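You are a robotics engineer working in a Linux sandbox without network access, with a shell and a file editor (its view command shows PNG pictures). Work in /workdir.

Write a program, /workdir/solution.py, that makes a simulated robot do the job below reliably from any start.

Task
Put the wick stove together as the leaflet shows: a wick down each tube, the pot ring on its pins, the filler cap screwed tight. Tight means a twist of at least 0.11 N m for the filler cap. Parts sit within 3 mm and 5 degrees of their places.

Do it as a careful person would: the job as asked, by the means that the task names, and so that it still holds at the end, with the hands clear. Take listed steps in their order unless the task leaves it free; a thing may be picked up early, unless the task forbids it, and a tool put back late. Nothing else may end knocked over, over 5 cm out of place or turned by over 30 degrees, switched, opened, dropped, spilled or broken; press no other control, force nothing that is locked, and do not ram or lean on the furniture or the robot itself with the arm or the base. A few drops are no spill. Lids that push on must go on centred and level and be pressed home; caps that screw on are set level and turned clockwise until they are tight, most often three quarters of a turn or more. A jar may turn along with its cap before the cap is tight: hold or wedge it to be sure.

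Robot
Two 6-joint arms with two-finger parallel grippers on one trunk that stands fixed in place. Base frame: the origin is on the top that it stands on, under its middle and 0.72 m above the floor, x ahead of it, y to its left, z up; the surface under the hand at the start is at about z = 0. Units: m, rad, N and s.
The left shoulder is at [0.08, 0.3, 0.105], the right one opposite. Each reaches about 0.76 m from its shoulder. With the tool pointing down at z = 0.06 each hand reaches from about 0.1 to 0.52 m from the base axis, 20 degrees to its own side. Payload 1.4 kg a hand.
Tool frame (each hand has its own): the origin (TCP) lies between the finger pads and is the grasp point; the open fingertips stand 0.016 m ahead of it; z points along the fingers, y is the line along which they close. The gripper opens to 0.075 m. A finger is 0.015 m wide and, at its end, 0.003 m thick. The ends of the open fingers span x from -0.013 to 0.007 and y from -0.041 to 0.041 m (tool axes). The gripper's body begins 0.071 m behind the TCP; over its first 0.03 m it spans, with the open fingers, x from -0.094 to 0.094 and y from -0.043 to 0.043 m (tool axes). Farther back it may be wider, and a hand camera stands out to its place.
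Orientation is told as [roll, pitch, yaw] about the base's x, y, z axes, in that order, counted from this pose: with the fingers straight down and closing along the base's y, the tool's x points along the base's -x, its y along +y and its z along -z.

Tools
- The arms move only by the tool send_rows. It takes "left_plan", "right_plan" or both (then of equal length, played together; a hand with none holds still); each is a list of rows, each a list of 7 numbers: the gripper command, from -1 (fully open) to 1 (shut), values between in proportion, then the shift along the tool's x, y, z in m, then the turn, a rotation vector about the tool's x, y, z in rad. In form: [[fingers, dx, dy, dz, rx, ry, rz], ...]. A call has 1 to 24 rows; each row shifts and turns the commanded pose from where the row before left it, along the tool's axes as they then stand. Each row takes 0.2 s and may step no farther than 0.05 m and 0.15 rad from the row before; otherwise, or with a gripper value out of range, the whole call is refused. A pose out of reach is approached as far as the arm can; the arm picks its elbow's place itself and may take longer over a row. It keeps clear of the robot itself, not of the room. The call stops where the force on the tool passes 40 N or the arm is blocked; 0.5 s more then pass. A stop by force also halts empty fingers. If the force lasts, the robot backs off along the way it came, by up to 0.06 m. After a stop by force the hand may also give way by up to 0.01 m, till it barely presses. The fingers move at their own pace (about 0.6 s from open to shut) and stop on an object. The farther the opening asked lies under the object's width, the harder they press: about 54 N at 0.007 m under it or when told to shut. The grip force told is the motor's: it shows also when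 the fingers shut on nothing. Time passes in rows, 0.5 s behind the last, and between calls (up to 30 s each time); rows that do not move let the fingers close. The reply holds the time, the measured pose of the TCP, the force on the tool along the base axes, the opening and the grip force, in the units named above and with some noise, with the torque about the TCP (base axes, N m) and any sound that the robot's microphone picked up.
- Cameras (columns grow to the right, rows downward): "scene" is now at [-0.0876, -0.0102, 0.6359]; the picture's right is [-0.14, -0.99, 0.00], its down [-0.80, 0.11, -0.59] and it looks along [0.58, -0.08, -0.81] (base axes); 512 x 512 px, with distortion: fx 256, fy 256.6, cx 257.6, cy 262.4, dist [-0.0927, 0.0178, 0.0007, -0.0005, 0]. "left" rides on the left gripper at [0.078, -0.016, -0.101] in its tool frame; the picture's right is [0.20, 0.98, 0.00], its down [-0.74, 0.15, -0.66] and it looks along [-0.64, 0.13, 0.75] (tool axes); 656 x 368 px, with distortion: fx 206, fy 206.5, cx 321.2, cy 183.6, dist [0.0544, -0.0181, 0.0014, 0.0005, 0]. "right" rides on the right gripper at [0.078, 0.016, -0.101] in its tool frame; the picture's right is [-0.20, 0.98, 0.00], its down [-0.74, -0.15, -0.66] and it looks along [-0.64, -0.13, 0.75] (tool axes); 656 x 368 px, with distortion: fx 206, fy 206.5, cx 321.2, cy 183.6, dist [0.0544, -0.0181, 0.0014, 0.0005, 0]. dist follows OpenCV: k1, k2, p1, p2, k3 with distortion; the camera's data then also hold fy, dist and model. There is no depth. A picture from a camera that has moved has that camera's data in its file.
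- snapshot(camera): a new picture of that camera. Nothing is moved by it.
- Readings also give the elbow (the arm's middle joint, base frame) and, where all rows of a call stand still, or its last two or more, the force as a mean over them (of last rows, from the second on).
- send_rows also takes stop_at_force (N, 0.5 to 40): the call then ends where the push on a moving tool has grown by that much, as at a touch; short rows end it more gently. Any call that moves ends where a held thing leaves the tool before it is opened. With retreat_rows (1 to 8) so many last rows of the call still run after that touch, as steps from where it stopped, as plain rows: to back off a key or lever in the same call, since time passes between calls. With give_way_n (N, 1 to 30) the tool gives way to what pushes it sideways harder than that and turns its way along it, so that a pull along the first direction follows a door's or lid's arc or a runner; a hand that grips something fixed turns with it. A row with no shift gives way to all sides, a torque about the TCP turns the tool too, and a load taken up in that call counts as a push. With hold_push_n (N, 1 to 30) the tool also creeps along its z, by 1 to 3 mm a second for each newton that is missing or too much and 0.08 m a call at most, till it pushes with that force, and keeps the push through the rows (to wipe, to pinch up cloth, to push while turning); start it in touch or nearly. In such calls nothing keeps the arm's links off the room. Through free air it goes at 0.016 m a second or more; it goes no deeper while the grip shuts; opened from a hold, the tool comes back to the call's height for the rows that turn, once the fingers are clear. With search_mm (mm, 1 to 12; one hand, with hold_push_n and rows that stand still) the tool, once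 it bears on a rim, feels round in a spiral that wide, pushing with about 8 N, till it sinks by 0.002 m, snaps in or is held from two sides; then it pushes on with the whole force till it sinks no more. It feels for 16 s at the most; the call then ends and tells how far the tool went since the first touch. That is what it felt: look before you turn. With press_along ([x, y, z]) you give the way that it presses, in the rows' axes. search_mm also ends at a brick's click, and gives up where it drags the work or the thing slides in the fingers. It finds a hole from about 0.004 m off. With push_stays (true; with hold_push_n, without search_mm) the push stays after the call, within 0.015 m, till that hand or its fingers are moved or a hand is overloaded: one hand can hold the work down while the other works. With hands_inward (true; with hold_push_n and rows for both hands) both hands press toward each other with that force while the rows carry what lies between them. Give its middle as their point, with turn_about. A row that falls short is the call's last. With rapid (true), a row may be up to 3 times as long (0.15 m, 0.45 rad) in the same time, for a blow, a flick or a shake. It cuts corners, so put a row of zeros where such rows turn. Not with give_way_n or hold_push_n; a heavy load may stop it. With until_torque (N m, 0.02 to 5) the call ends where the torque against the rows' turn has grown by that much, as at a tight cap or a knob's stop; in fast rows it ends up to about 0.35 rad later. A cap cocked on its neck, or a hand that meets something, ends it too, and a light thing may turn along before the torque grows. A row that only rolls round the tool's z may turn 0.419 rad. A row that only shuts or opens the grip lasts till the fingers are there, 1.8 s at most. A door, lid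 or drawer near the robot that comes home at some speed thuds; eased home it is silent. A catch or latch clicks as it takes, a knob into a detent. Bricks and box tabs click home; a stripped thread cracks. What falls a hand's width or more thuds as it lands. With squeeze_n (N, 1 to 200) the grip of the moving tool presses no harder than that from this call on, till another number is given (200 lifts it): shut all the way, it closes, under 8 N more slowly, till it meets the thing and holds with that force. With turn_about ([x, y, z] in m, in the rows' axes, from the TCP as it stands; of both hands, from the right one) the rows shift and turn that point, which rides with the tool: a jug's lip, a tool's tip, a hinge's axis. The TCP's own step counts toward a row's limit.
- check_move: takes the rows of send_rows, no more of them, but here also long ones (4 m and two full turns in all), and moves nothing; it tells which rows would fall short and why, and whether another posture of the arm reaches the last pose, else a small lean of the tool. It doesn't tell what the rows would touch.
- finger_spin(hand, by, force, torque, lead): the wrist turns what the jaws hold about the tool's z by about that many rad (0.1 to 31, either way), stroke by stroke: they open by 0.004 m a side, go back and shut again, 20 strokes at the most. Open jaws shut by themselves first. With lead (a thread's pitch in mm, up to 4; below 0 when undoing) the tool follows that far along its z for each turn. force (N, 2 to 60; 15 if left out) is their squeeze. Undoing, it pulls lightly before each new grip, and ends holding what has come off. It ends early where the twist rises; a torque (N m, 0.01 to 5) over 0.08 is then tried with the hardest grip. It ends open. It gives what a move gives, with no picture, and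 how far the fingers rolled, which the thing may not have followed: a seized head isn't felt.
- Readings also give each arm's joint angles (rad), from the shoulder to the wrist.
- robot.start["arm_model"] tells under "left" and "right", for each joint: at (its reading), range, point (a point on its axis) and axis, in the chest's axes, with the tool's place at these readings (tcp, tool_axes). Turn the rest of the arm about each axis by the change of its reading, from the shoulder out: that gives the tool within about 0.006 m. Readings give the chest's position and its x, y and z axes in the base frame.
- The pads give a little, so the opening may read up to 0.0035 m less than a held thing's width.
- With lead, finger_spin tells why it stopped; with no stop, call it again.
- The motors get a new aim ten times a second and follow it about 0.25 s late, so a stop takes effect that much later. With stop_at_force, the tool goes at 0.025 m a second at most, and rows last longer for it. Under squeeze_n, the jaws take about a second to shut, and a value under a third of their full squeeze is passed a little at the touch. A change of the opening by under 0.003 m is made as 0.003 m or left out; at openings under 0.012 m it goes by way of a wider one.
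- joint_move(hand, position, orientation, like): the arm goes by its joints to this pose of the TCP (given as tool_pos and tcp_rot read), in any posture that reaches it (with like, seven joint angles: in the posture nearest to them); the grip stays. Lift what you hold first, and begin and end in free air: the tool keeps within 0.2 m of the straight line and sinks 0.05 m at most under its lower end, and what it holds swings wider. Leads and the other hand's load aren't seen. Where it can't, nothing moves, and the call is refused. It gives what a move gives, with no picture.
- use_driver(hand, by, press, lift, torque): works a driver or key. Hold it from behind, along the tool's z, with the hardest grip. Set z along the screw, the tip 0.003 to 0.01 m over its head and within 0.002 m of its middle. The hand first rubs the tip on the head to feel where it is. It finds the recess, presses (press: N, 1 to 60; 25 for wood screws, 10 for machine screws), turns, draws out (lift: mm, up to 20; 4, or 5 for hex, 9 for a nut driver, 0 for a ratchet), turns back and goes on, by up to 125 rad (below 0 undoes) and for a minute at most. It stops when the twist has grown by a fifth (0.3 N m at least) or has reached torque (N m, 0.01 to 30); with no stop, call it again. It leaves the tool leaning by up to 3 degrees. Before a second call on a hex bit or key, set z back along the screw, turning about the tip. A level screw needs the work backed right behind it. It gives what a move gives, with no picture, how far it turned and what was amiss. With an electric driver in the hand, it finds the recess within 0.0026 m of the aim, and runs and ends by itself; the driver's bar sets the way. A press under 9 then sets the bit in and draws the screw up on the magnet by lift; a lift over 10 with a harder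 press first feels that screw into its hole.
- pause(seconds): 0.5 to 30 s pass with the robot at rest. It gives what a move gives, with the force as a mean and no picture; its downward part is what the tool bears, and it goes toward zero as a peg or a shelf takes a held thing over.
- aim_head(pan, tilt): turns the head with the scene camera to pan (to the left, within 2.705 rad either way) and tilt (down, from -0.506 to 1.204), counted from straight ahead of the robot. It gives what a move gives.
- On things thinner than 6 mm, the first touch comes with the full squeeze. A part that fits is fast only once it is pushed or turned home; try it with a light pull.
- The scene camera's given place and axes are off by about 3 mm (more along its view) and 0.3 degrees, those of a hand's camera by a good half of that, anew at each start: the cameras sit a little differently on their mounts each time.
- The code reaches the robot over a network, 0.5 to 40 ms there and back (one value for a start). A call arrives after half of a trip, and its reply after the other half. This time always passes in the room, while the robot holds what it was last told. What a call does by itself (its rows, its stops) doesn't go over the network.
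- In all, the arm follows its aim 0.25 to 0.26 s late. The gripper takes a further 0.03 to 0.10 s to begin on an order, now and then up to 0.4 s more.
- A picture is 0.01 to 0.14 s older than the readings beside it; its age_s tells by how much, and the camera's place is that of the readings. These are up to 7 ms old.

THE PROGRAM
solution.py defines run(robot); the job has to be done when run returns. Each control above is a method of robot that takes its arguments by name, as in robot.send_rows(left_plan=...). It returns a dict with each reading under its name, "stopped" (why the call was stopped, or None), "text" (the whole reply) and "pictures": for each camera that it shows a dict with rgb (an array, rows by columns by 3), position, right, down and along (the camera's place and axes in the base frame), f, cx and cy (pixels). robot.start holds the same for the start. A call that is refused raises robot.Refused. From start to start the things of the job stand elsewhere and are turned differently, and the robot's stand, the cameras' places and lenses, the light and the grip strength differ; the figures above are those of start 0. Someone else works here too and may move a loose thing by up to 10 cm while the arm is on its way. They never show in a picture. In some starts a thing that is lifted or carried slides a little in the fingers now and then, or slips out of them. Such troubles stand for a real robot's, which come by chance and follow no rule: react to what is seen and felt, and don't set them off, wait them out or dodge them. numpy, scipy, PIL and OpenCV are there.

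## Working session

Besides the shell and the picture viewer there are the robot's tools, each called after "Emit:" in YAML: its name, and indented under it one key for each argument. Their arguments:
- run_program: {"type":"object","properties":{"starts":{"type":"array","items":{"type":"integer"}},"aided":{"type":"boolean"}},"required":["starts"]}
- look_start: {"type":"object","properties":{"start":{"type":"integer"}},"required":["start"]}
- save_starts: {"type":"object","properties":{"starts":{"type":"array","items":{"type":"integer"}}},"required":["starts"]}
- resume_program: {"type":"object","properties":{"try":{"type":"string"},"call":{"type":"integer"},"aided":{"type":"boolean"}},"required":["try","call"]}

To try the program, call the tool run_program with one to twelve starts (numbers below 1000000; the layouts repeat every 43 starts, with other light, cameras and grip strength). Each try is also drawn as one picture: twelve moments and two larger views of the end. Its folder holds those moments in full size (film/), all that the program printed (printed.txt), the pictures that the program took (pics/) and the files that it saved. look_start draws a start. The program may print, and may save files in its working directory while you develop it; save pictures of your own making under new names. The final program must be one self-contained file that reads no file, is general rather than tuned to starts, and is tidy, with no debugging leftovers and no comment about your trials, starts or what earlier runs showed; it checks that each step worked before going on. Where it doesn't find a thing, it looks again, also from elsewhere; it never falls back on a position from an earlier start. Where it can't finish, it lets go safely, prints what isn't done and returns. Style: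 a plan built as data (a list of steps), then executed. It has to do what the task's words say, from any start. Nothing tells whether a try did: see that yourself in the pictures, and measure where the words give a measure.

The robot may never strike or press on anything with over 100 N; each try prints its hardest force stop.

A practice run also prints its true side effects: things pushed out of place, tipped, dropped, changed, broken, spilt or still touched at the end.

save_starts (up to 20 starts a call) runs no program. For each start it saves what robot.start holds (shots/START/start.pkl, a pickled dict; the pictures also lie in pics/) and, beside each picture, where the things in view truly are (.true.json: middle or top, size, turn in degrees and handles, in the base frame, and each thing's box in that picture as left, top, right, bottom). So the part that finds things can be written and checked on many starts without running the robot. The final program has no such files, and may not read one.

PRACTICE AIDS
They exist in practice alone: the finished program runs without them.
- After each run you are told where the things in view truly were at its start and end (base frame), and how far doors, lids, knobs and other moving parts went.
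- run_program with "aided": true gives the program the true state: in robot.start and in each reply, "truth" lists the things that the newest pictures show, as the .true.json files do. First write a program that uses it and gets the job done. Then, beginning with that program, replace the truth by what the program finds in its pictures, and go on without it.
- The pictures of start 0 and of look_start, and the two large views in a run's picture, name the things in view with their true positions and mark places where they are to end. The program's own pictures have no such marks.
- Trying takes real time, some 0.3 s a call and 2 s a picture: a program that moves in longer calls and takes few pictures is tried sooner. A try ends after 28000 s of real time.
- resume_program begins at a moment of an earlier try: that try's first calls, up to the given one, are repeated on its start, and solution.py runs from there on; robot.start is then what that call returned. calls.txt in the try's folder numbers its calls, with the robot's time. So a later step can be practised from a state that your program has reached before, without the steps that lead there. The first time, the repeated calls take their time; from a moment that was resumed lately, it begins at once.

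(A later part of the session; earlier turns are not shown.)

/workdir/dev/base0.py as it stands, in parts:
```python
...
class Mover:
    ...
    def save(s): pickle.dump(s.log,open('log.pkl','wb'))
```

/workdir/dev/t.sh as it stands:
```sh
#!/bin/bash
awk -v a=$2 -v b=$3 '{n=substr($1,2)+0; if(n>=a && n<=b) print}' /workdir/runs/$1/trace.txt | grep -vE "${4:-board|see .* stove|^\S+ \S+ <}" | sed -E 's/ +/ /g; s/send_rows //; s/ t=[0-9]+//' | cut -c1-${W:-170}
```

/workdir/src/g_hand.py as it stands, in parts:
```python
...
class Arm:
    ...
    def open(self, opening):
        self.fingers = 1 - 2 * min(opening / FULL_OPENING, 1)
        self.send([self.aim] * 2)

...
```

View /workdir/view/a.png

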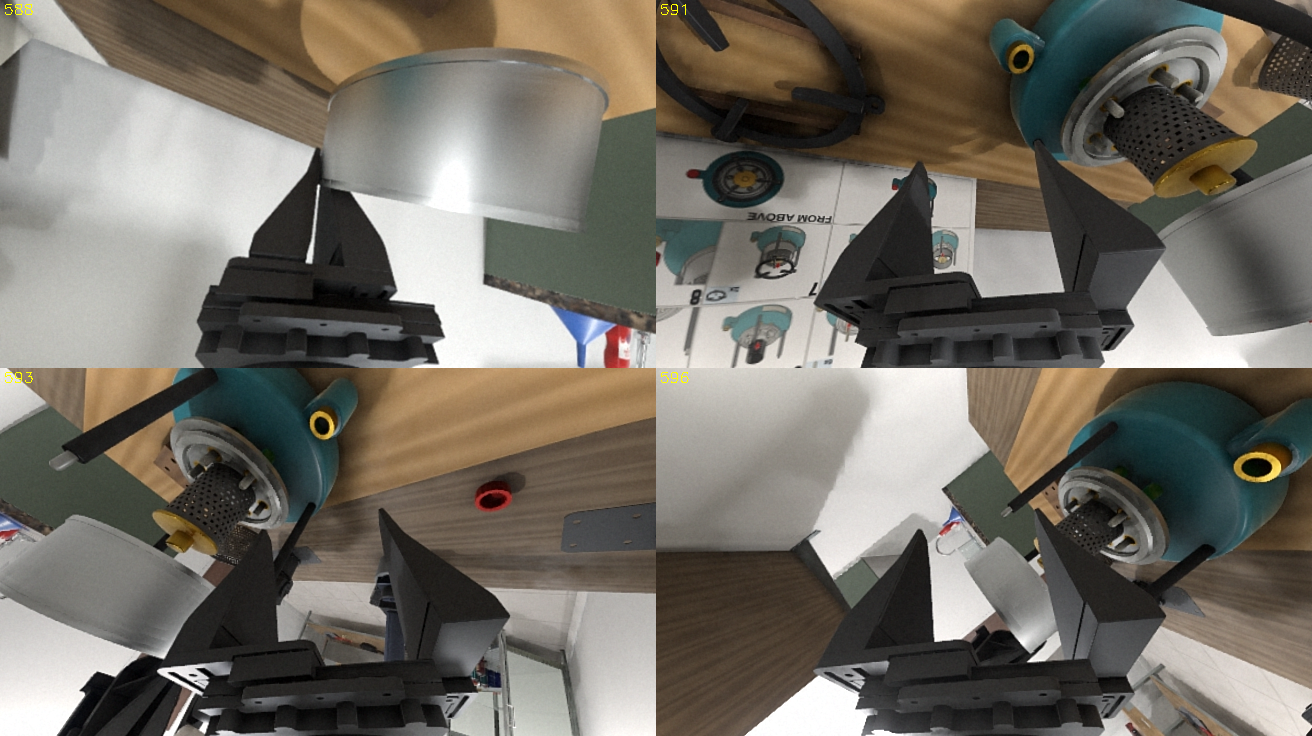

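```bash
cd /workdir && W=200 dev/t.sh 026_start96 476 600 'board|see .* stove|^\S+ \S+ <|send_rows' | head -70; W=200 dev/t.sh 026_start96 673 790 'board|see .* stove|^\S+ \S+ <|send_rows|post_watch' | head -80
```

```text
[476] setback: dev drop
[476] > recover 
[478] > review 
[478] > fit_part inner sleeve inner sleeve
[478] > find 
[478] candidate inner sleeve: ev 0 wit 0 at [0.325 0.043 0.304] tilt 28 looks 0
[480] candidate inner sleeve: ev 0 wit 0 at [ 0.266 -0.073 0.144] tilt 0 looks 1
[481] candidate inner sleeve: ev 7 wit 0 at [ 0.252 -0.014 0.13 ] tilt 88 looks 2
[484] candidate inner sleeve: ev 11 wit 1 at [ 0.286 -0.096 0.15 ] tilt 90 looks 3
[486] candidate inner sleeve: ev -7 wit 1 at [ 0.286 -0.096 0.151] tilt 90 looks 4
[488] candidate inner sleeve: ev -11 wit 0 at [ 0.071 -0.206 0.039] tilt 82 looks 5
[491] candidate inner sleeve: ev -11 wit 0 at [ 0.069 -0.206 0.039] tilt 79 looks 6
[493] candidate inner sleeve: ev -25 wit 0 at [ 0.253 -0.014 0.13 ] tilt 88 looks 7
[496] candidate inner sleeve: ev -10 wit 0 at [0.068 0.205 0.049] tilt 25 looks 8
[499] candidate inner sleeve: ev -11 wit 0 at [0.068 0.207 0.047] tilt 25 looks 9
[501] candidate inner sleeve: ev -21 wit 0 at [ 0.253 -0.014 0.13 ] tilt 88 looks 10
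[503] candidate inner sleeve: ev -23 wit 1 at [0.068 0.204 0.049] tilt 26 looks 11
[506] candidate inner sleeve: ev -22 wit 0 at [ 0.252 -0.014 0.13 ] tilt 88 looks 12
[509] candidate inner sleeve: ev -27 wit 0 at [ 0.253 -0.014 0.13 ] tilt 88 looks 13
[511] candidate inner sleeve: ev -35 wit 0 at [ 0.253 -0.015 0.13 ] tilt 92 looks 14
[514] candidate inner sleeve: ev -27 wit 0 at [ 0.253 -0.014 0.13 ] tilt 88 looks 15
[516] candidate inner sleeve: ev -28 wit 0 at [ 0.253 -0.014 0.13 ] tilt 88 looks 16
[518] candidate inner sleeve: ev -28 wit 0 at [ 0.252 -0.014 0.13 ] tilt 88 looks 17
[521] candidate inner sleeve: ev -31 wit 0 at [ 0.253 -0.014 0.13 ] tilt 88 looks 18
[523] candidate inner sleeve: ev -34 wit 0 at [ 0.252 -0.014 0.13 ] tilt 88 looks 19
[525] candidate inner sleeve: ev -46 wit 0 at [ 0.212 -0.139 0.138] tilt 90 looks 20
[527] candidate inner sleeve: ev -27 wit 2 at [ 0.5 -0.448 0.034] tilt 96 looks 21
[529] setback: the inner sleeve isn't to be found
[529] > recover 
[530] > fit_part inner sleeve inner sleeve
[530] > find 
[530] candidate inner sleeve: ev 0 wit 0 at [ 0.266 -0.073 0.144] tilt 0 looks 0
[531] candidate inner sleeve: ev 7 wit 0 at [0.037 0.345 0.093] tilt 90 looks 1
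[534] candidate inner sleeve: ev -3 wit 0 at [ 0.266 -0.073 0.144] tilt 0 looks 2
[536] candidate inner sleeve: ev -2 wit 0 at [ 0.228 -0.122 0.095] tilt 83 looks 3
[539] candidate inner sleeve: ev -2 wit 0 at [ 0.228 -0.122 0.095] tilt 83 looks 4
[542] candidate inner sleeve: ev 15 wit 0 at [0.408 0.117 0.044] tilt 89 looks 5
[544] candidate inner sleeve: ev 30 wit 0 at [0.408 0.117 0.044] tilt 90 looks 6
[547] candidate inner sleeve: ev 46 wit 1 at [0.408 0.118 0.045] tilt 91 looks 7
[550] candidate inner sleeve: ev 70 wit 1 at [0.407 0.117 0.045] tilt 90 looks 8
[552] candidate inner sleeve: ev 73 wit 1 at [0.407 0.117 0.045] tilt 90 looks 9
[555] candidate inner sleeve: ev 73 wit 1 at [0.407 0.117 0.045] tilt 90 looks 10
[557] candidate inner sleeve: ev 73 wit 1 at [0.407 0.117 0.045] tilt 90 looks 11
[560] candidate inner sleeve: ev 83 wit 1 at [0.407 0.118 0.045] tilt 90 looks 12
[562] candidate inner sleeve: ev 79 wit 1 at [0.407 0.118 0.045] tilt 90 looks 13
[564] candidate inner sleeve: ev 83 wit 1 at [0.407 0.118 0.045] tilt 90 looks 14
[566] candidate inner sleeve: ev 92 wit 1 at [0.407 0.118 0.045] tilt 91 looks 15
[568] candidate inner sleeve: ev 94 wit 1 at [0.407 0.118 0.045] tilt 91 looks 16
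[571] candidate inner sleeve: ev 93 wit 1 at [0.407 0.118 0.045] tilt 91 looks 17
[573] candidate inner sleeve: ev 93 wit 1 at [0.407 0.118 0.045] tilt 91 looks 18
[576] candidate inner sleeve: ev 95 wit 1 at [0.407 0.118 0.045] tilt 91 looks 19
[578] candidate inner sleeve: ev 94 wit 1 at [0.407 0.118 0.045] tilt 91 looks 20
[580] candidate inner sleeve: ev 93 wit 1 at [0.407 0.118 0.045] tilt 91 looks 21
[582] setback: the inner sleeve isn't to be found
[582] > recover 
[583] > fit_part inner sleeve inner sleeve
[583] > find 
[583] candidate inner sleeve: ev 0 wit 0 at [ 0.266 -0.073 0.144] tilt 0 looks 0
[584] candidate inner sleeve: ev 6 wit 0 at [ 0.256 -0.013 0.129] tilt 88 looks 1
[586] candidate inner sleeve: ev -19 wit 0 at [ 0.266 -0.073 0.144] tilt 0 looks 2
[588] candidate inner sleeve: ev -4 wit 0 at [ 0.272 -0.413 0.044] tilt 84 looks 3
[590] candidate inner sleeve: ev -4 wit 0 at [ 0.421 -0.411 0.047] tilt 82 looks 4
[592] candidate inner sleeve: ev -6 wit 0 at [ 0.422 -0.421 0.046] tilt 80 looks 5
[594] candidate inner sleeve: ev -4 wit 0 at [ 0.421 -0.411 0.047] tilt 82 looks 6
[596] candidate inner sleeve: ev -4 wit 0 at [ 0.421 -0.411 0.047] tilt 82 looks 7
[599] candidate inner sleeve: ev -15 wit 0 at [ 0.417 -0.42 0.051] tilt 83 looks 8
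[673] setback: dev drop
[673] > recover 
[675] > review 
[675] > find 
[675] candidate flame spreader: ev 0 wit 0 at [ 0.301 -0.053 0.306] tilt 17 looks 0
[678] candidate flame spreader: ev -10 wit 0 at [ 0.301 -0.053 0.306] tilt 17 looks 1
[679] candidate flame spreader: ev 11 wit 0 at [0.61 0.03 0.01] tilt 175 looks 2
[681] candidate flame spreader: ev 38 wit 1 at [0.612 0.031 0.01 ] tilt 179 looks 3
[685] candidate flame spreader: ev 61 wit 2 at [0.609 0.029 0.012] tilt 178 looks 4
[688] see left inner sleeve: True 0.43/122 0.47/122 moved 0.9mm 0.3deg | err [ 1. -0.2 0.5] tilt 0/0 z [0.105, 0.18]
[690] see right inner sleeve: True 0.45/130 0.52/118 moved 1.1mm 0.1deg | err [0.6 0.1 0.5] tilt 0/0 z [0.105, 0.18]
[690] off_seat inner sleeve: side 1.1 up -0.4 tilt 0.3
[690] > fit_part flame spreader flame spreader
[690] > find 
[690] candidate flame spreader: ev 0 wit 0 at [0.609 0.029 0.012] tilt 178 looks 0
[692] candidate flame spreader: ev 38 wit 1 at [0.608 0.03 0.011] tilt 178 looks 1
[694] candidate flame spreader: ev 69 wit 2 at [0.609 0.03 0.012] tilt 178 looks 2
[694] off_seat flame spreader: side 358.9 up -151.1 tilt 178.2
[694] > park right
[695] move flame spreader left cost 29.8 lean -130 grip (0, 0, 0.0073) from [0.609 0.03 0.012] tilt 178
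[695] > take flame spreader 
[698] see left flame spreader: True 0.64/79 0.66/81 moved 2.7mm 2.6deg | err [1.6 0.4 0. ] tilt 179/180 z [0.0, 0.025]
[700] see left flame spreader: True 0.49/74 0.36/64 moved 2.1mm 0.3deg | err [2.1 0. 0.7] tilt 179/180 z [0.0, 0.025]
[705] see left flame spreader: True 0.79/65 0.81/64 moved 1.5mm 0.1deg | err [ 3.3 -0.8 3.7] tilt 179/178 z [0.029, 0.057]
[705] > lay_down left 
[705] > park right
[708] see left flame spreader: False 0.06/65 0.45/68 moved 0.0mm 0.0deg
[710] see left flame spreader: True 0.03/65 0.50/68 moved 6.6mm 1.5deg | err [ 2.1 0.3 -3.4] tilt 146/147 z [0.006, 0.074]
[711] > let_go left
[713] > find 
[713] candidate flame spreader: ev 0 wit 0 at [0.294 0.272 0.028] tilt 148 looks 0
[716] candidate flame spreader: ev 11 wit 0 at [0.295 0.272 0.028] tilt 146 looks 1
[718] candidate flame spreader: ev 34 wit 1 at [0.292 0.272 0.029] tilt 144 looks 2
[721] candidate flame spreader: ev 55 wit 2 at [0.292 0.272 0.029] tilt 143 looks 3
[721] > park right
[722] move flame spreader left cost 14.6 lean -120 grip (0, 0, 0.0073) from [0.292 0.272 0.029] tilt 143
[722] > take flame spreader 
[725] see left flame spreader: False 0.19/70 0.34/69 moved 0.0mm 0.0deg
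[725] setback: the flame spreader isn't where it was
[725] > recover 
[726] > fit_part flame spreader flame spreader
[726] > find 
[726] candidate flame spreader: ev 0 wit 0 at [0.292 0.272 0.029] tilt 143 looks 0
[729] candidate flame spreader: ev 3 wit 0 at [0.292 0.272 0.028] tilt 138 looks 1
[730] candidate flame spreader: ev 8 wit 0 at [0.292 0.272 0.03 ] tilt 144 looks 2
[733] candidate flame spreader: ev 26 wit 1 at [0.292 0.272 0.03 ] tilt 145 looks 3
[735] candidate flame spreader: ev 52 wit 1 at [0.292 0.272 0.03 ] tilt 145 looks 4
[738] candidate flame spreader: ev 50 wit 1 at [0.292 0.273 0.03 ] tilt 145 looks 5
[740] candidate flame spreader: ev 54 wit 2 at [0.293 0.272 0.031] tilt 144 looks 6
[740] off_seat flame spreader: side 346.8 up -134.8 tilt 144.5
[740] > park right
[741] move flame spreader left cost 11.7 lean -120 grip (0, 0, 0.0073) from [0.293 0.272 0.031] tilt 144
[741] > take flame spreader 
[744] see left flame spreader: False 0.30/71 0.34/70 moved 0.0mm 0.0deg
[744] setback: the flame spreader isn't where it was
[744] > recover 
[745] > fit_part flame spreader flame spreader
[745] > find 
[745] candidate flame spreader: ev 0 wit 0 at [0.293 0.272 0.031] tilt 144 looks 0
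[748] candidate flame spreader: ev 20 wit 1 at [0.297 0.274 0.026] tilt 146 looks 1
[750] candidate flame spreader: ev 52 wit 2 at [0.293 0.273 0.03 ] tilt 145 looks 2
[750] off_seat flame spreader: side 347.6 up -136.0 tilt 145.0
[750] > park right
[751] move flame spreader left cost 13.4 lean -120 grip (0, 0, 0.0073) from [0.293 0.273 0.03 ] tilt 145
[751] > take flame spreader 
[754] see left flame spreader: False 0.31/71 0.34/71 moved 0.0mm 0.0deg
[754] setback: the flame spreader isn't where it was
[754] > recover 
[755] > fit_part flame spreader flame spreader
[755] > find 
[755] candidate flame spreader: ev 0 wit 0 at [0.293 0.273 0.03 ] tilt 145 looks 0
[758] candidate flame spreader: ev 22 wit 1 at [0.297 0.272 0.025] tilt 146 looks 1
[760] candidate flame spreader: ev 55 wit 2 at [0.293 0.271 0.028] tilt 145 looks 2
[760] off_seat flame spreader: side 345.9 up -137.5 tilt 144.6
[760] > park right
[761] move flame spreader left cost 17.5 lean -120 grip (0, 0, 0.0073) from [0.293 0.271 0.028] tilt 145
[761] > take flame spreader 
[764] see left flame spreader: False 0.28/72 0.32/71 moved 0.0mm 0.0deg
[764] setback: the flame spreader isn't where it was
[764] > recover 
```

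```bash
cd /workdir && W=200 dev/t.sh 026_start96 1500 1600 'board|see .* stove|^\S+ \S+ <|post_watch' | head -130
```

```text
[1500] right rows=4 p=[ 0.2702 -0.2068 0.0995] F=[-1.8, -2.1, 4.7] T=[-0.1, -0.02, 0.01] w=0.03 g=26.2 
[1500] off_seat filler cap: side 0.8 up 10.3 tilt 0.6
[1501] right rows=3 p=[ 0.2703 -0.207 0.0992] F=[-1.1, -3.7, 4.2] T=[-0.09, 0.04, 0.07] w=0.03 g=26.2 
[1501] off_seat filler cap: side 0.7 up 10.1 tilt 1.1
[1501] off_seat filler cap: side 0.7 up 10.1 tilt 1.1
[1502] right rows=3 p=[ 0.2717 -0.2065 0.1059] F=[0.1, 0.0, -0.9] T=[0.03, -0.01, 0.01] w=0.03 g=26.4 
[1503] see right filler cap: True 0.52/39 0.53/38 moved 2.7mm 14.7deg | err [0. 1.3 0.8] tilt 15/2 z [0.089, 0.107]
[1504] see left filler cap: True 0.80/36 moved 1.2mm 4.3deg | err [-0. 1.5 -0. ] tilt 11/2 z [0.089, 0.107]
[1504] off_seat filler cap: side 3.7 up 16.7 tilt 11.1
[1505] right rows=6 p=[ 0.2678 -0.2071 0.1032] F=[-1.8, 0.3, 0.5] T=[0.04, -0.05, 0.02] w=0.03 g=26.1 
[1506] right rows=3 p=[ 0.2679 -0.2055 0.1034] F=[-1.0, 0.2, -0.6] T=[-0.02, 0.03, -0.02] w=0.03 g=26.0 
[1507] right rows=3 p=[ 0.2691 -0.2052 0.1041] F=[-1.4, 0.0, -0.6] T=[0.0, -0.03, -0.01] w=0.03 g=26.0 
[1508] right rows=3 p=[ 0.27 -0.2057 0.1042] F=[-0.1, 1.0, -0.2] T=[0.02, -0.01, -0.03] w=0.03 g=26.5 
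[1509] see right filler cap: True 0.50/39 0.62/38 moved 2.9mm 7.6deg | err [-0.2 -0.3 1.9] tilt 9/10 z [0.083, 0.107]
[1510] see left filler cap: True 0.82/37 moved 1.0mm 4.0deg | err [-0.2 0.2 0.7] tilt 13/10 z [0.083, 0.107]
[1510] off_seat filler cap: side 2.5 up 14.5 tilt 12.7
[1511] right rows=6 p=[ 0.2692 -0.2075 0.1018] F=[-0.4, 0.7, 0.9] T=[-0.01, 0.04, -0.01] w=0.03 g=26.3 
[1512] right rows=3 p=[ 0.269 -0.2074 0.1021] F=[-1.1, 0.5, -1.3] T=[-0.01, -0.02, 0.01] w=0.03 g=26.1 
[1513] right rows=3 p=[ 0.269 -0.2074 0.1021] F=[-0.2, 0.1, 0.1] T=[-0.04, -0.03, 0.04] w=0.03 g=26.7 
[1514] right rows=3 p=[ 0.269 -0.2074 0.1021] F=[0.1, 0.7, -0.5] T=[-0.05, -0.03, 0.0] w=0.03 g=26.3 
[1515] see right filler cap: True 0.66/41 0.70/39 moved 0.3mm 0.6deg | err [-0.4 0.4 0.7] tilt 1/2 z [0.085, 0.103]
[1516] see left filler cap: True 0.67/37 moved 0.6mm 0.7deg | err [-0.5 0.7 0.2] tilt 1/2 z [0.085, 0.103]
[1516] off_seat filler cap: side 1.0 up 12.8 tilt 1.5
[1517] right rows=3 p=[ 0.2708 -0.2071 0.1033] F=[-0.6, 1.3, -0.1] T=[-0.02, 0.0, -0.02] w=0.03 g=26.3 
[1518] right rows=3 p=[ 0.2703 -0.2077 0.1036] F=[-1.2, 0.4, 0.3] T=[0.0, -0.02, 0.0] w=0.03 g=26.3 
[1519] right rows=3 p=[ 0.2703 -0.2076 0.1033] F=[-1.6, 0.6, 0.6] T=[0.0, 0.0, -0.01] w=0.03 g=26.2 
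[1520] see right filler cap: True 0.58/40 0.55/33 moved 0.1mm 0.2deg | err [-0.2 0.8 -0.3] tilt 0/3 z [0.086, 0.105]
[1521] see left filler cap: True 0.71/37 moved 0.5mm 0.6deg | err [-0.4 1. -0.5] tilt 1/3 z [0.086, 0.105]
[1521] off_seat filler cap: side 0.7 up 14.1 tilt 0.7
[1522] right rows=4 p=[ 0.2709 -0.2087 0.0991] F=[0.6, -0.3, 2.6] T=[-0.06, 0.01, 0.05] w=0.03 g=26.7 
[1522] off_seat filler cap: side 0.8 up 9.9 tilt 1.2
[1523] right rows=3 p=[ 0.2706 -0.2079 0.0988] F=[-1.3, -1.8, 2.8] T=[-0.09, 0.02, 0.02] w=0.03 g=26.2 
[1523] off_seat filler cap: side 0.6 up 9.7 tilt 1.1
[1523] off_seat filler cap: side 0.6 up 9.7 tilt 1.1
[1524] right rows=3 p=[ 0.2714 -0.2085 0.105 ] F=[0.5, -2.0, -0.2] T=[0.0, -0.01, -0.01] w=0.03 g=26.1 
[1525] see right filler cap: True 0.51/35 0.54/35 moved 4.9mm 9.5deg | err [-1. 3.4 -2.7] tilt 11/4 z [0.088, 0.107]
[1526] see left filler cap: True 0.74/37 moved 3.5mm 2.4deg | err [-0.7 1.3 -0.2] tilt 8/4 z [0.088, 0.107]
[1526] off_seat filler cap: side 1.9 up 15.4 tilt 8.3
[1527] right rows=5 p=[ 0.2689 -0.2073 0.1052] F=[0.5, -1.0, 0.3] T=[0.0, -0.01, -0.01] w=0.03 g=26.2 
[1528] right rows=3 p=[ 0.2693 -0.2072 0.1049] F=[-0.7, 0.2, -0.5] T=[0.04, 0.03, -0.01] w=0.03 g=26.0 
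[1529] see right filler cap: True 0.56/39 0.57/40 moved 0.3mm 1.3deg | err [-0.2 0.9 -1.2] tilt 1/4 z [0.086, 0.107]
[1530] see left filler cap: True 0.84/37 moved 0.6mm 2.0deg | err [-0.3 0.6 -1.2] tilt 3/4 z [0.086, 0.107]
[1530] off_seat filler cap: side 1.2 up 14.4 tilt 3.2
[1531] right rows=3 p=[ 0.2694 -0.2066 0.1033] F=[0.8, 0.3, 1.5] T=[-0.02, 0.04, 0.01] w=0.03 g=26.7 
[1532] see right filler cap: True 0.62/41 0.68/40 moved 0.3mm 0.6deg | err [-0.9 0.1 -0.3] tilt 1/2 z [0.086, 0.104]
[1533] see left filler cap: True 0.79/37 moved 0.2mm 1.0deg | err [-1. 0.1 -0.3] tilt 2/2 z [0.086, 0.104]
[1533] off_seat filler cap: side 0.8 up 13.2 tilt 2.2
[1534] right rows=4 p=[ 0.2696 -0.2074 0.0987] F=[-2.6, 0.2, 4.1] T=[-0.11, 0.04, 0.0] w=0.03 g=25.9 
[1534] off_seat filler cap: side 0.7 up 8.9 tilt 0.7
[1535] right rows=3 p=[ 0.2695 -0.2072 0.0987] F=[-1.0, -0.4, 2.7] T=[-0.02, 0.01, 0.03] w=0.03 g=26.3 
[1535] off_seat filler cap: side 1.0 up 9.0 tilt 0.9
[1535] off_seat filler cap: side 1.0 up 9.0 tilt 0.9
[1536] right rows=3 p=[ 0.2691 -0.2065 0.1054] F=[-0.3, -1.5, -0.3] T=[0.02, -0.02, 0.02] w=0.03 g=25.9 
[1536] setback: the filler cap doesn't go into its seat
[1536] > recover 
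[1537] > fit_part filler cap filler cap
[1540] see right filler cap: True 0.70/39 0.70/39 moved 2.1mm 1.1deg | err [-0.4 -0.3 1.6] tilt 1/1 z [0.088, 0.106]
[1540] > set_down filler cap filler cap 
[1541] right rows=4 p=[ 0.2645 -0.2057 0.1194] F=[-0.4, 0.3, -1.7] T=[-0.05, -0.01, 0.0] w=0.03 g=26.5 
[1542] see right filler cap: True 0.57/40 0.59/41 moved 0.3mm 0.8deg | err [-0.7 -0.6 1.5] tilt 1/1 z [0.103, 0.12]
[1543] see left filler cap: True 0.73/38 moved 1.6mm 1.2deg | err [-0.6 0.4 0.3] tilt 2/1 z [0.103, 0.12]
[1544] right rows=4 p=[ 0.2695 -0.2065 0.1097] F=[-0.8, 0.6, 1.3] T=[-0.03, 0.04, 0.04] w=0.03 g=26.4 
[1545] see right filler cap: True 0.65/39 0.68/39 moved 0.1mm 0.2deg | err [ 0.3 0.9 -0.1] tilt 0/3 z [0.092, 0.111]
[1546] see left filler cap: True 0.81/36 moved 0.5mm 1.4deg | err [ 0.1 1. -0.2] tilt 1/3 z [0.092, 0.111]
[1547] right rows=3 p=[ 0.2708 -0.2079 0.1039] F=[0.3, 1.2, -0.4] T=[0.02, 0.02, -0.01] w=0.03 g=26.4 
[1548] see right filler cap: True 0.60/41 0.50/35 moved 0.2mm 0.3deg | err [-0.5 0.5 -0.1] tilt 1/1 z [0.087, 0.105]
[1549] see left filler cap: True 0.77/36 moved 0.1mm 0.5deg | err [-0.5 0.5 -0.1] tilt 0/1 z [0.087, 0.105]
[1549] off_seat filler cap: side 0.7 up 14.4 tilt 0.0
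[1550] right rows=4 p=[ 0.2715 -0.2083 0.0992] F=[0.4, -0.7, 2.1] T=[-0.06, 0.05, 0.06] w=0.03 g=26.5 
[1550] off_seat filler cap: side 1.5 up 9.8 tilt 0.3
[1551] right rows=3 p=[ 0.2708 -0.2077 0.0989] F=[1.7, -4.2, 2.6] T=[-0.07, 0.08, 0.08] w=0.03 g=26.3 
[1551] off_seat filler cap: side 1.0 up 9.6 tilt 1.3
[1551] off_seat filler cap: side 1.0 up 9.6 tilt 1.3
[1552] right rows=3 p=[ 0.2723 -0.2086 0.1077] F=[-0.5, -0.3, -0.9] T=[0.05, -0.03, -0.02] w=0.03 g=26.0 
[1553] see right filler cap: True 0.68/39 0.68/40 moved 2.7mm 1.6deg | err [-0.4 0. 1.9] tilt 1/2 z [0.091, 0.109]
[1554] see left filler cap: True 0.81/38 moved 2.2mm 2.9deg | err [-0.5 1.2 0.5] tilt 2/2 z [0.091, 0.109]
[1554] off_seat filler cap: side 2.8 up 19.0 tilt 1.9
[1555] right rows=3 p=[ 0.2699 -0.2088 0.1024] F=[0.6, 0.5, 0.2] T=[0.02, 0.0, -0.01] w=0.03 g=26.3 
[1556] right rows=3 p=[ 0.2687 -0.2069 0.1011] F=[0.8, -0.6, -0.5] T=[0.0, 0.0, 0.01] w=0.03 g=26.2 
[1557] right rows=3 p=[ 0.2692 -0.2065 0.1021] F=[-0.7, -0.8, -0.8] T=[-0.06, 0.01, -0.01] w=0.03 g=26.6 
[1558] right rows=3 p=[ 0.2696 -0.2067 0.1023] F=[0.2, -0.5, -0.4] T=[0.01, 0.01, 0.02] w=0.03 g=26.1 
[1559] see right filler cap: True 0.66/40 0.50/36 moved 0.2mm 0.4deg | err [-0. 0.4 0.7] tilt 1/0 z [0.085, 0.103]
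[1560] see left filler cap: True 0.78/37 moved 0.4mm 1.9deg | err [-0.1 0.5 0.4] tilt 3/0 z [0.085, 0.103]
[1560] off_seat filler cap: side 0.4 up 12.9 tilt 2.9
[1561] right rows=5 p=[ 0.2696 -0.2071 0.0993] F=[-1.4, -2.0, 4.5] T=[-0.16, 0.02, 0.04] w=0.03 g=26.1 
[1561] off_seat filler cap: side 0.1 up 10.2 tilt 0.1
[1562] right rows=3 p=[ 0.2693 -0.2073 0.0988] F=[-1.2, -0.9, 4.0] T=[-0.03, 0.05, 0.02] w=0.03 g=26.1 
[1562] off_seat filler cap: side 0.5 up 9.8 tilt 0.8
[1562] off_seat filler cap: side 0.5 up 9.8 tilt 0.8
[1563] right rows=3 p=[ 0.2693 -0.2064 0.1046] F=[-0.3, -0.4, -1.5] T=[0.02, 0.0, -0.01] w=0.03 g=26.6 
[1564] see right filler cap: True 0.69/41 0.69/41 moved 1.2mm 0.6deg | err [-0.4 -0.1 0.8] tilt 3/0 z [0.088, 0.105]
[1565] see left filler cap: True 0.74/36 moved 1.0mm 1.9deg | err [-0.5 0.6 -0.1] tilt 4/0 z [0.088, 0.105]
[1565] off_seat filler cap: side 0.7 up 15.4 tilt 4.4
[1566] right rows=6 p=[ 0.2692 -0.207 0.0997] F=[0.7, 0.6, 1.7] T=[-0.02, 0.03, 0.02] w=0.03 g=26.2 
[1566] off_seat filler cap: side 0.7 up 11.0 tilt 0.5
[1567] right rows=3 p=[ 0.2697 -0.2064 0.0995] F=[0.3, 0.0, 3.7] T=[-0.04, 0.08, 0.03] w=0.03 g=26.5 
[1567] off_seat filler cap: side 1.1 up 10.9 tilt 1.1
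[1567] off_seat filler cap: side 1.1 up 10.9 tilt 1.1
[1568] right rows=3 p=[ 0.2694 -0.206 0.1074] F=[-0.1, -0.7, -1.6] T=[0.02, -0.02, 0.03] w=0.03 g=25.8 
[1568] setback: the filler cap doesn't go into its seat
[1568] > recover 
[1569] > fit_part filler cap filler cap
[1572] see right filler cap: True 0.59/32 0.60/32 moved 10.8mm 8.6deg | err [-1.5 7.2 -8.7] tilt 13/0 z [0.091, 0.108]
[1572] > put_aside right 
[1572] > lay_down right 
[1572] > park left
[1573] left rows=20 p=[0.3548 0.2999 0.2304] F=[0.6, -0.3, -0.3] T=[0.0, 0.0, 0.0] w=0.0175 g=0.1 
[1574] right rows=3 p=[ 0.2702 -0.2062 0.1212] F=[-0.2, 0.1, -1.1] T=[0.04, -0.01, -0.01] w=0.03 g=26.3 
[1575] right rows=21 p=[ 0.4291 -0.2621 0.093 ] F=[-1.1, -0.3, -0.6] T=[0.01, -0.02, 0.03] w=0.03 g=26.4 
[1576] see right filler cap: True 0.55/34 0.83/35 moved 7.8mm 4.2deg | err [ 0.3 -2.2 -1.9] tilt 86/77 z [0.065, 0.106]
[1577] right rows=10 p=[ 0.4368 -0.2688 0.049 ] F=[1.3, 0.4, 0.8] T=[0.03, 0.01, 0.02] w=0.03 g=26.3 
[1578] see right filler cap: True 0.86/36 0.89/38 moved 0.9mm 1.6deg | err [ 0.2 -2. -0.9] tilt 88/81 z [0.021, 0.062]
[1579] right rows=5 p=[ 0.4377 -0.2693 0.039 ] F=[0.0, 0.2, 0.4] T=[-0.01, 0.06, -0.02] w=0.03 g=26.3 
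[1579] > let_go right
[1580] right rows=2 p=[ 0.4377 -0.2694 0.0389] F=[0.0, 0.5, 0.6] T=[0.0, 0.01, 0.03] w=0.046 g=0.0 
[1581] right rows=6 p=[ 0.4379 -0.2696 0.0762] F=[-1.7, -1.0, -1.1] T=[0.01, -0.01, 0.01] w=0.046 g=0.0 
[1581] > find 
[1581] candidate filler cap: ev 0 wit 0 at [ 0.441 -0.277 0.031] tilt 90 looks 0
[1582] right rows=6 p=[ 0.4395 -0.2691 0.14 ] F=[-5.8, -2.1, -3.3] T=[0.0, -0.06, 0.04] w=0.046 g=0.0 
[1583] right rows=13 p=[ 0.4377 -0.2092 0.1688] F=[0.2, 0.1, 0.5] T=[-0.02, 0.0, -0.04] w=0.046 g=0.1 
[1584] candidate filler cap: ev 24 wit 1 at [ 0.44 -0.276 0.03 ] tilt 90 looks 1
[1585] right rows=16 p=[ 0.4011 -0.3753 0.169 ] F=[0.2, 0.2, 0.0] T=[0.0, 0.03, 0.01] w=0.046 g=0.2 
[1586] candidate filler cap: ev 42 wit 2 at [ 0.44 -0.275 0.03 ] tilt 89 looks 2
[1586] off_seat filler cap: side 195.2 up -42.5 tilt 89.3
[1587] left rows=19 p=[ 0.1995 -0.1316 0.2949] F=[0.0, 1.0, 0.3] T=[0.02, -0.03, -0.01] w=0.0175 g=0.0 
[1587] move filler cap right cost 5.3 lean 70 grip (0, 0, 0.011) from [ 0.44 -0.275 0.03 ] tilt 89
[1587] > take filler cap 
[1588] right rows=2 p=[ 0.4009 -0.3754 0.1689] F=[0.2, 0.8, 0.7] T=[-0.01, 0.03, -0.01] w=0.046 g=0.1 
[1589] right rows=16 p=[ 0.4304 -0.2727 0.0821] F=[-1.5, -0.4, -0.4] T=[0.04, -0.02, -0.01] w=0.046 g=0.1 
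[1590] see right filler cap: True 0.58/51 0.60/55 moved 3.1mm 1.4deg | err [-2.1 1.8 -0.3] tilt 88/89 z [0.01, 0.049]
```

```bash
cd /workdir && cat dev/lib.py; for s in 87 107 96 102; do echo == $s; grep -E 'candidate wick|DROPPED wick|move wick|setback.*wick' runs/026_start$s/trace.txt | sed -E 's/ +/ /g; s/ t=[0-9]+//; s/candidate wick: //' | grep -vE 'wit [01] ' | grep -vE 'move.*0.052\) from.* tilt [0-3]$' | cut -c1-120 | head -40; done
```

```text
import glob,sys,pickle,json,time
for f in sorted(glob.glob('/workdir/src/*.py')): exec(compile(open(f).read(),f,'exec'))
from PIL import Image
np.set_printoptions(precision=4,suppress=True,linewidth=220)
def draw(rgb,uv,scale=2,crop=None,col=(255,0,255),im=None):
    x0,y0,x1,y1=crop or (0,0,rgb.shape[1],rgb.shape[0])
    if im is None: im=cv2.resize(np.ascontiguousarray(rgb[y0:y1,x0:x1]),None,fx=scale,fy=scale,interpolation=cv2.INTER_CUBIC)
    for p in uv:
        u=(np.asarray(p)-[x0,y0]+0.5)*scale-0.5
        if np.abs(u).max()<1e4: cv2.circle(im,(int(round(u[0])),int(round(u[1]))),1,col,-1)
    return im
def label(im,t): cv2.putText(im,str(t),(3,14),0,0.5,(255,255,0),1); return im
def tile(ims,cols,out='/workdir/view/a.png'):
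    h=max(i.shape[0] for i in ims);w=max(i.shape[1] for i in ims); W=np.zeros((h*((len(ims)+cols-1)//cols),w*cols,3),np.uint8)
    for k,i in enumerate(ims): W[(k//cols)*h:(k//cols)*h+i.shape[0],(k%cols)*w:(k%cols)*w+i.shape[1]]=i
    Image.fromarray(W).save(out)
def mm(d): return f"{(d[:3]*1000).round(1)} {(d[3:]/DEG).round(2)}"
def around(uv,size,shape):
    c=(np.nanmin(uv,0)+np.nanmax(uv,0))/2; x=int(np.clip(c[0]-size/2,0,shape[1]-size)); y=int(np.clip(c[1]-size/2,0,shape[0]-size)); return (x,y,x+size,y+size)
== 87
[91] DROPPED wick [0.284 0.213 0.166] stove [0.315 0.085]
[100] ev 20 wit 2 at [0.308 0.233 0.043] tilt 93 looks 3
[101] move wick left cost 5.8 lean 40 grip (0, 0, 0.05) from [0.308 0.233 0.043] tilt 87
[105] setback: the wick isn't where it was
[115] ev 22 wit 2 at [0.33 0.037 0.114] tilt 89 looks 3
[116] move wick right cost 7.5 lean -40 grip (0, 0, 0.05) from [0.33 0.037 0.114] tilt 91
[119] setback: the wick isn't where it was
[139] ev 20 wit 2 at [0.406 0.519 0.015] tilt 91 looks 10
[141] move wick left cost 7.3 lean -40 grip (0, 0, 0.05) from [0.406 0.519 0.015] tilt 89
[144] setback: the wick isn't where it was
[163] ev 41 wit 3 at [0.404 0.519 0.017] tilt 90 looks 8
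[164] move wick left cost 7.7 lean -40 grip (0, 0, 0.05) from [0.404 0.519 0.017] tilt 90
[167] setback: the wick isn't where it was
[192] ev 20 wit 2 at [0.307 0.143 0.112] tilt 99 looks 10
[193] move wick left cost 5.3 lean 30 grip (0, 0, 0.05) from [0.307 0.143 0.112] tilt 81
[199] setback: the wick isn't where it was
[219] ev 28 wit 2 at [0.281 0.028 0.107] tilt 96 looks 9
[220] move wick right cost 11.6 lean -90 grip (0, 0, 0.05) from [0.281 0.028 0.107] tilt 96
[225] setback: the wick isn't where it was
[261] move wick left cost 3.5 lean 30 grip (0, 0, 0.05) from [0.341 0.259 0.045] tilt 0
[274] DROPPED wick [0.374 0.146 0.216] stove [0.316 0.085]
[283] ev 36 wit 2 at [0.355 0.197 0.02 ] tilt 89 looks 3
[284] move wick left cost 10.3 lean -80 grip (0, 0, 0.05) from [0.355 0.197 0.02 ] tilt 89
[311] ev 51 wit 2 at [0.48 0.147 0.02 ] tilt 88 looks 2
[313] move wick left cost 4.2 lean 70 grip (0, 0, 0.05) from [0.48 0.147 0.02 ] tilt 88
== 107
[61] DROPPED wick [0.297 0.127 0.21 ] stove [0.266 0.029]
[72] ev 16 wit 2 at [ 0.264 -0.027 0.108] tilt 95 looks 4
[73] move wick left cost 11.8 lean -70 grip (0, 0, 0.05) from [ 0.264 -0.027 0.108] tilt 85
[76] setback: the wick isn't where it was
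[93] ev 27 wit 2 at [0.271 0.159 0.02 ] tilt 92 looks 8
[93] setback: no hand can take the wick
[98] ev 44 wit 2 at [0.274 0.157 0.02 ] tilt 90 looks 2
[99] move wick left cost 12.7 lean 90 grip (0, 0, 0.05) from [0.274 0.157 0.02 ] tilt 90
[126] ev 49 wit 2 at [0.432 0.272 0.02 ] tilt 86 looks 2
[127] move wick left cost 4.6 lean 60 grip (0, 0, 0.05) from [0.432 0.272 0.02 ] tilt 86
[170] DROPPED wick [0.298 0.162 0.147] stove [0.266 0.029]
[188] ev 26 wit 2 at [ 0.31 -0.021 0.104] tilt 89 looks 7
[190] move wick right cost 15.8 lean -80 grip (0, 0, 0.05) from [ 0.31 -0.021 0.104] tilt 91
[202] setback: the fingers missed the wick
[215] ev 25 wit 2 at [ 0.304 -0.026 0.106] tilt 83 looks 6
[216] move wick right cost 15.0 lean -80 grip (0, 0, 0.05) from [ 0.304 -0.026 0.106] tilt 97
[227] setback: the fingers missed the wick
[263] ev 23 wit 2 at [ 0.305 -0.005 0.11 ] tilt 86 looks 16
[264] move wick right cost 11.8 lean -80 grip (0, 0, 0.05) from [ 0.305 -0.005 0.11 ] tilt 94
[275] setback: the fingers missed the wick
[288] ev 16 wit 2 at [ 0.306 -0.006 0.113] tilt 92 looks 6
[289] move wick left cost 8.1 lean 90 grip (0, 0, 0.05) from [ 0.306 -0.006 0.113] tilt 92
[292] setback: the wick isn't where it was
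[307] ev 20 wit 2 at [0.241 0.08 0.11 ] tilt 81 looks 7
[307] setback: no hand can take the wick
[357] setback: the wick isn't to be found
[472] DROPPED wick [0.33 0.092 0.192] stove [0.267 0.029]
[485] ev 27 wit 2 at [ 0.414 -0.283 0.031] tilt 89 looks 5
[487] move wick right cost 6.0 lean 80 grip (0, 0, 0.05) from [ 0.414 -0.283 0.031] tilt 89
[490] setback: the wick isn't where it was
[500] ev 29 wit 2 at [ 0.392 -0.266 0.037] tilt 99 looks 4
[501] move wick right cost 7.3 lean 80 grip (0, 0, 0.05) from [ 0.392 -0.266 0.037] tilt 99
[504] setback: the wick isn't where it was
[513] ev 33 wit 2 at [ 0.459 -0.304 0.033] tilt 86 looks 3
[514] move wick right cost 6.7 lean 80 grip (0, 0, 0.05) from [ 0.459 -0.304 0.033] tilt 86
[518] setback: the wick isn't where it was
[532] ev 10 wit 2 at [ 0.46 -0.305 0.033] tilt 90 looks 6
[533] move wick right cost 11.6 lean 90 grip (0, 0, 0.05) from [ 0.46 -0.305 0.033] tilt 90
[536] setback: the wick isn't where it was
[542] ev 21 wit 2 at [ 0.486 -0.282 0.01 ] tilt 92 looks 2
== 96
[114] DROPPED wick [0.302 0.029 0.291] stove [ 0.265 -0.072]
[121] ev 49 wit 2 at [0.289 0.054 0.019] tilt 87 looks 2
[121] setback: no hand can take the wick
[126] ev 53 wit 2 at [0.288 0.054 0.021] tilt 93 looks 2
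[126] setback: no hand can take the wick
[132] ev 45 wit 2 at [0.289 0.054 0.021] tilt 88 looks 2
[132] setback: no hand can take the wick
[137] ev 42 wit 2 at [0.289 0.054 0.021] tilt 91 looks 2
[138] move wick left cost 14.8 lean 110 grip (0, 0, 0.05) from [0.289 0.054 0.021] tilt 91
[162] ev 42 wit 2 at [0.429 0.131 0.02 ] tilt 88 looks 2
[163] move wick left cost 4.4 lean 70 grip (0, 0, 0.05) from [0.429 0.131 0.02 ] tilt 88
[214] DROPPED wick [ 0.316 -0.043 0.207] stove [ 0.266 -0.072]
[242] ev 20 wit 2 at [0.291 0.168 0.017] tilt 92 looks 12
[242] setback: no hand can take the wick
[250] ev 13 wit 2 at [ 0.233 -0.017 0.107] tilt 92 looks 3
[251] move wick left cost 6.4 lean 90 grip (0, 0, 0.05) from [ 0.233 -0.017 0.107] tilt 88
[264] setback: the fingers missed the wick
[312] setback: the wick isn't to be found
[323] ev 21 wit 2 at [ 0.222 -0.124 0.109] tilt 91 looks 5
[324] move wick right cost 22.7 lean -130 grip (0, 0, 0.05) from [ 0.222 -0.124 0.109] tilt 91
[337] setback: the fingers missed the wick
[350] ev 42 wit 2 at [ 0.369 -0.004 0.019] tilt 88 looks 5
[351] move wick left cost 12.6 lean -90 grip (0, 0, 0.05) from [ 0.369 -0.004 0.019] tilt 88
[375] ev 52 wit 2 at [0.397 0.168 0.019] tilt 91 looks 2
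[376] move wick left cost 5.1 lean 70 grip (0, 0, 0.05) from [0.397 0.168 0.019] tilt 91
== 102
[76] DROPPED wick [0.327 0.02 0.168] stove [ 0.318 -0.021]
[83] ev 51 wit 2 at [0.343 0.017 0.115] tilt 78 looks 2
[84] move wick left cost 4.3 lean 60 grip (0, 0, 0.05) from [0.343 0.017 0.115] tilt 78
```

```bash
cd /workdir/dev && RAW=1 C=6 O=220 S=100 python3 ov.py 026_start87 wick 105 119 144 199 225 287 && cp ../view/a.png ../view/b.png && RAW=1 C=6 O=220 S=100 python3 ov.py 026_start107 wick 76 102 193 490 504 518 && python3 -c "
from PIL import Image
a=Image.open('/workdir/view/b.png');b=Image.open('/workdir/view/a.png');c=Image.new('RGB',(max(a.width,b.width),a.height+b.height));c.paste(a,(0,0));c.paste(b,(0,a.height));c.save('/workdir/view/a.png')"
```

```text
(no output)
```

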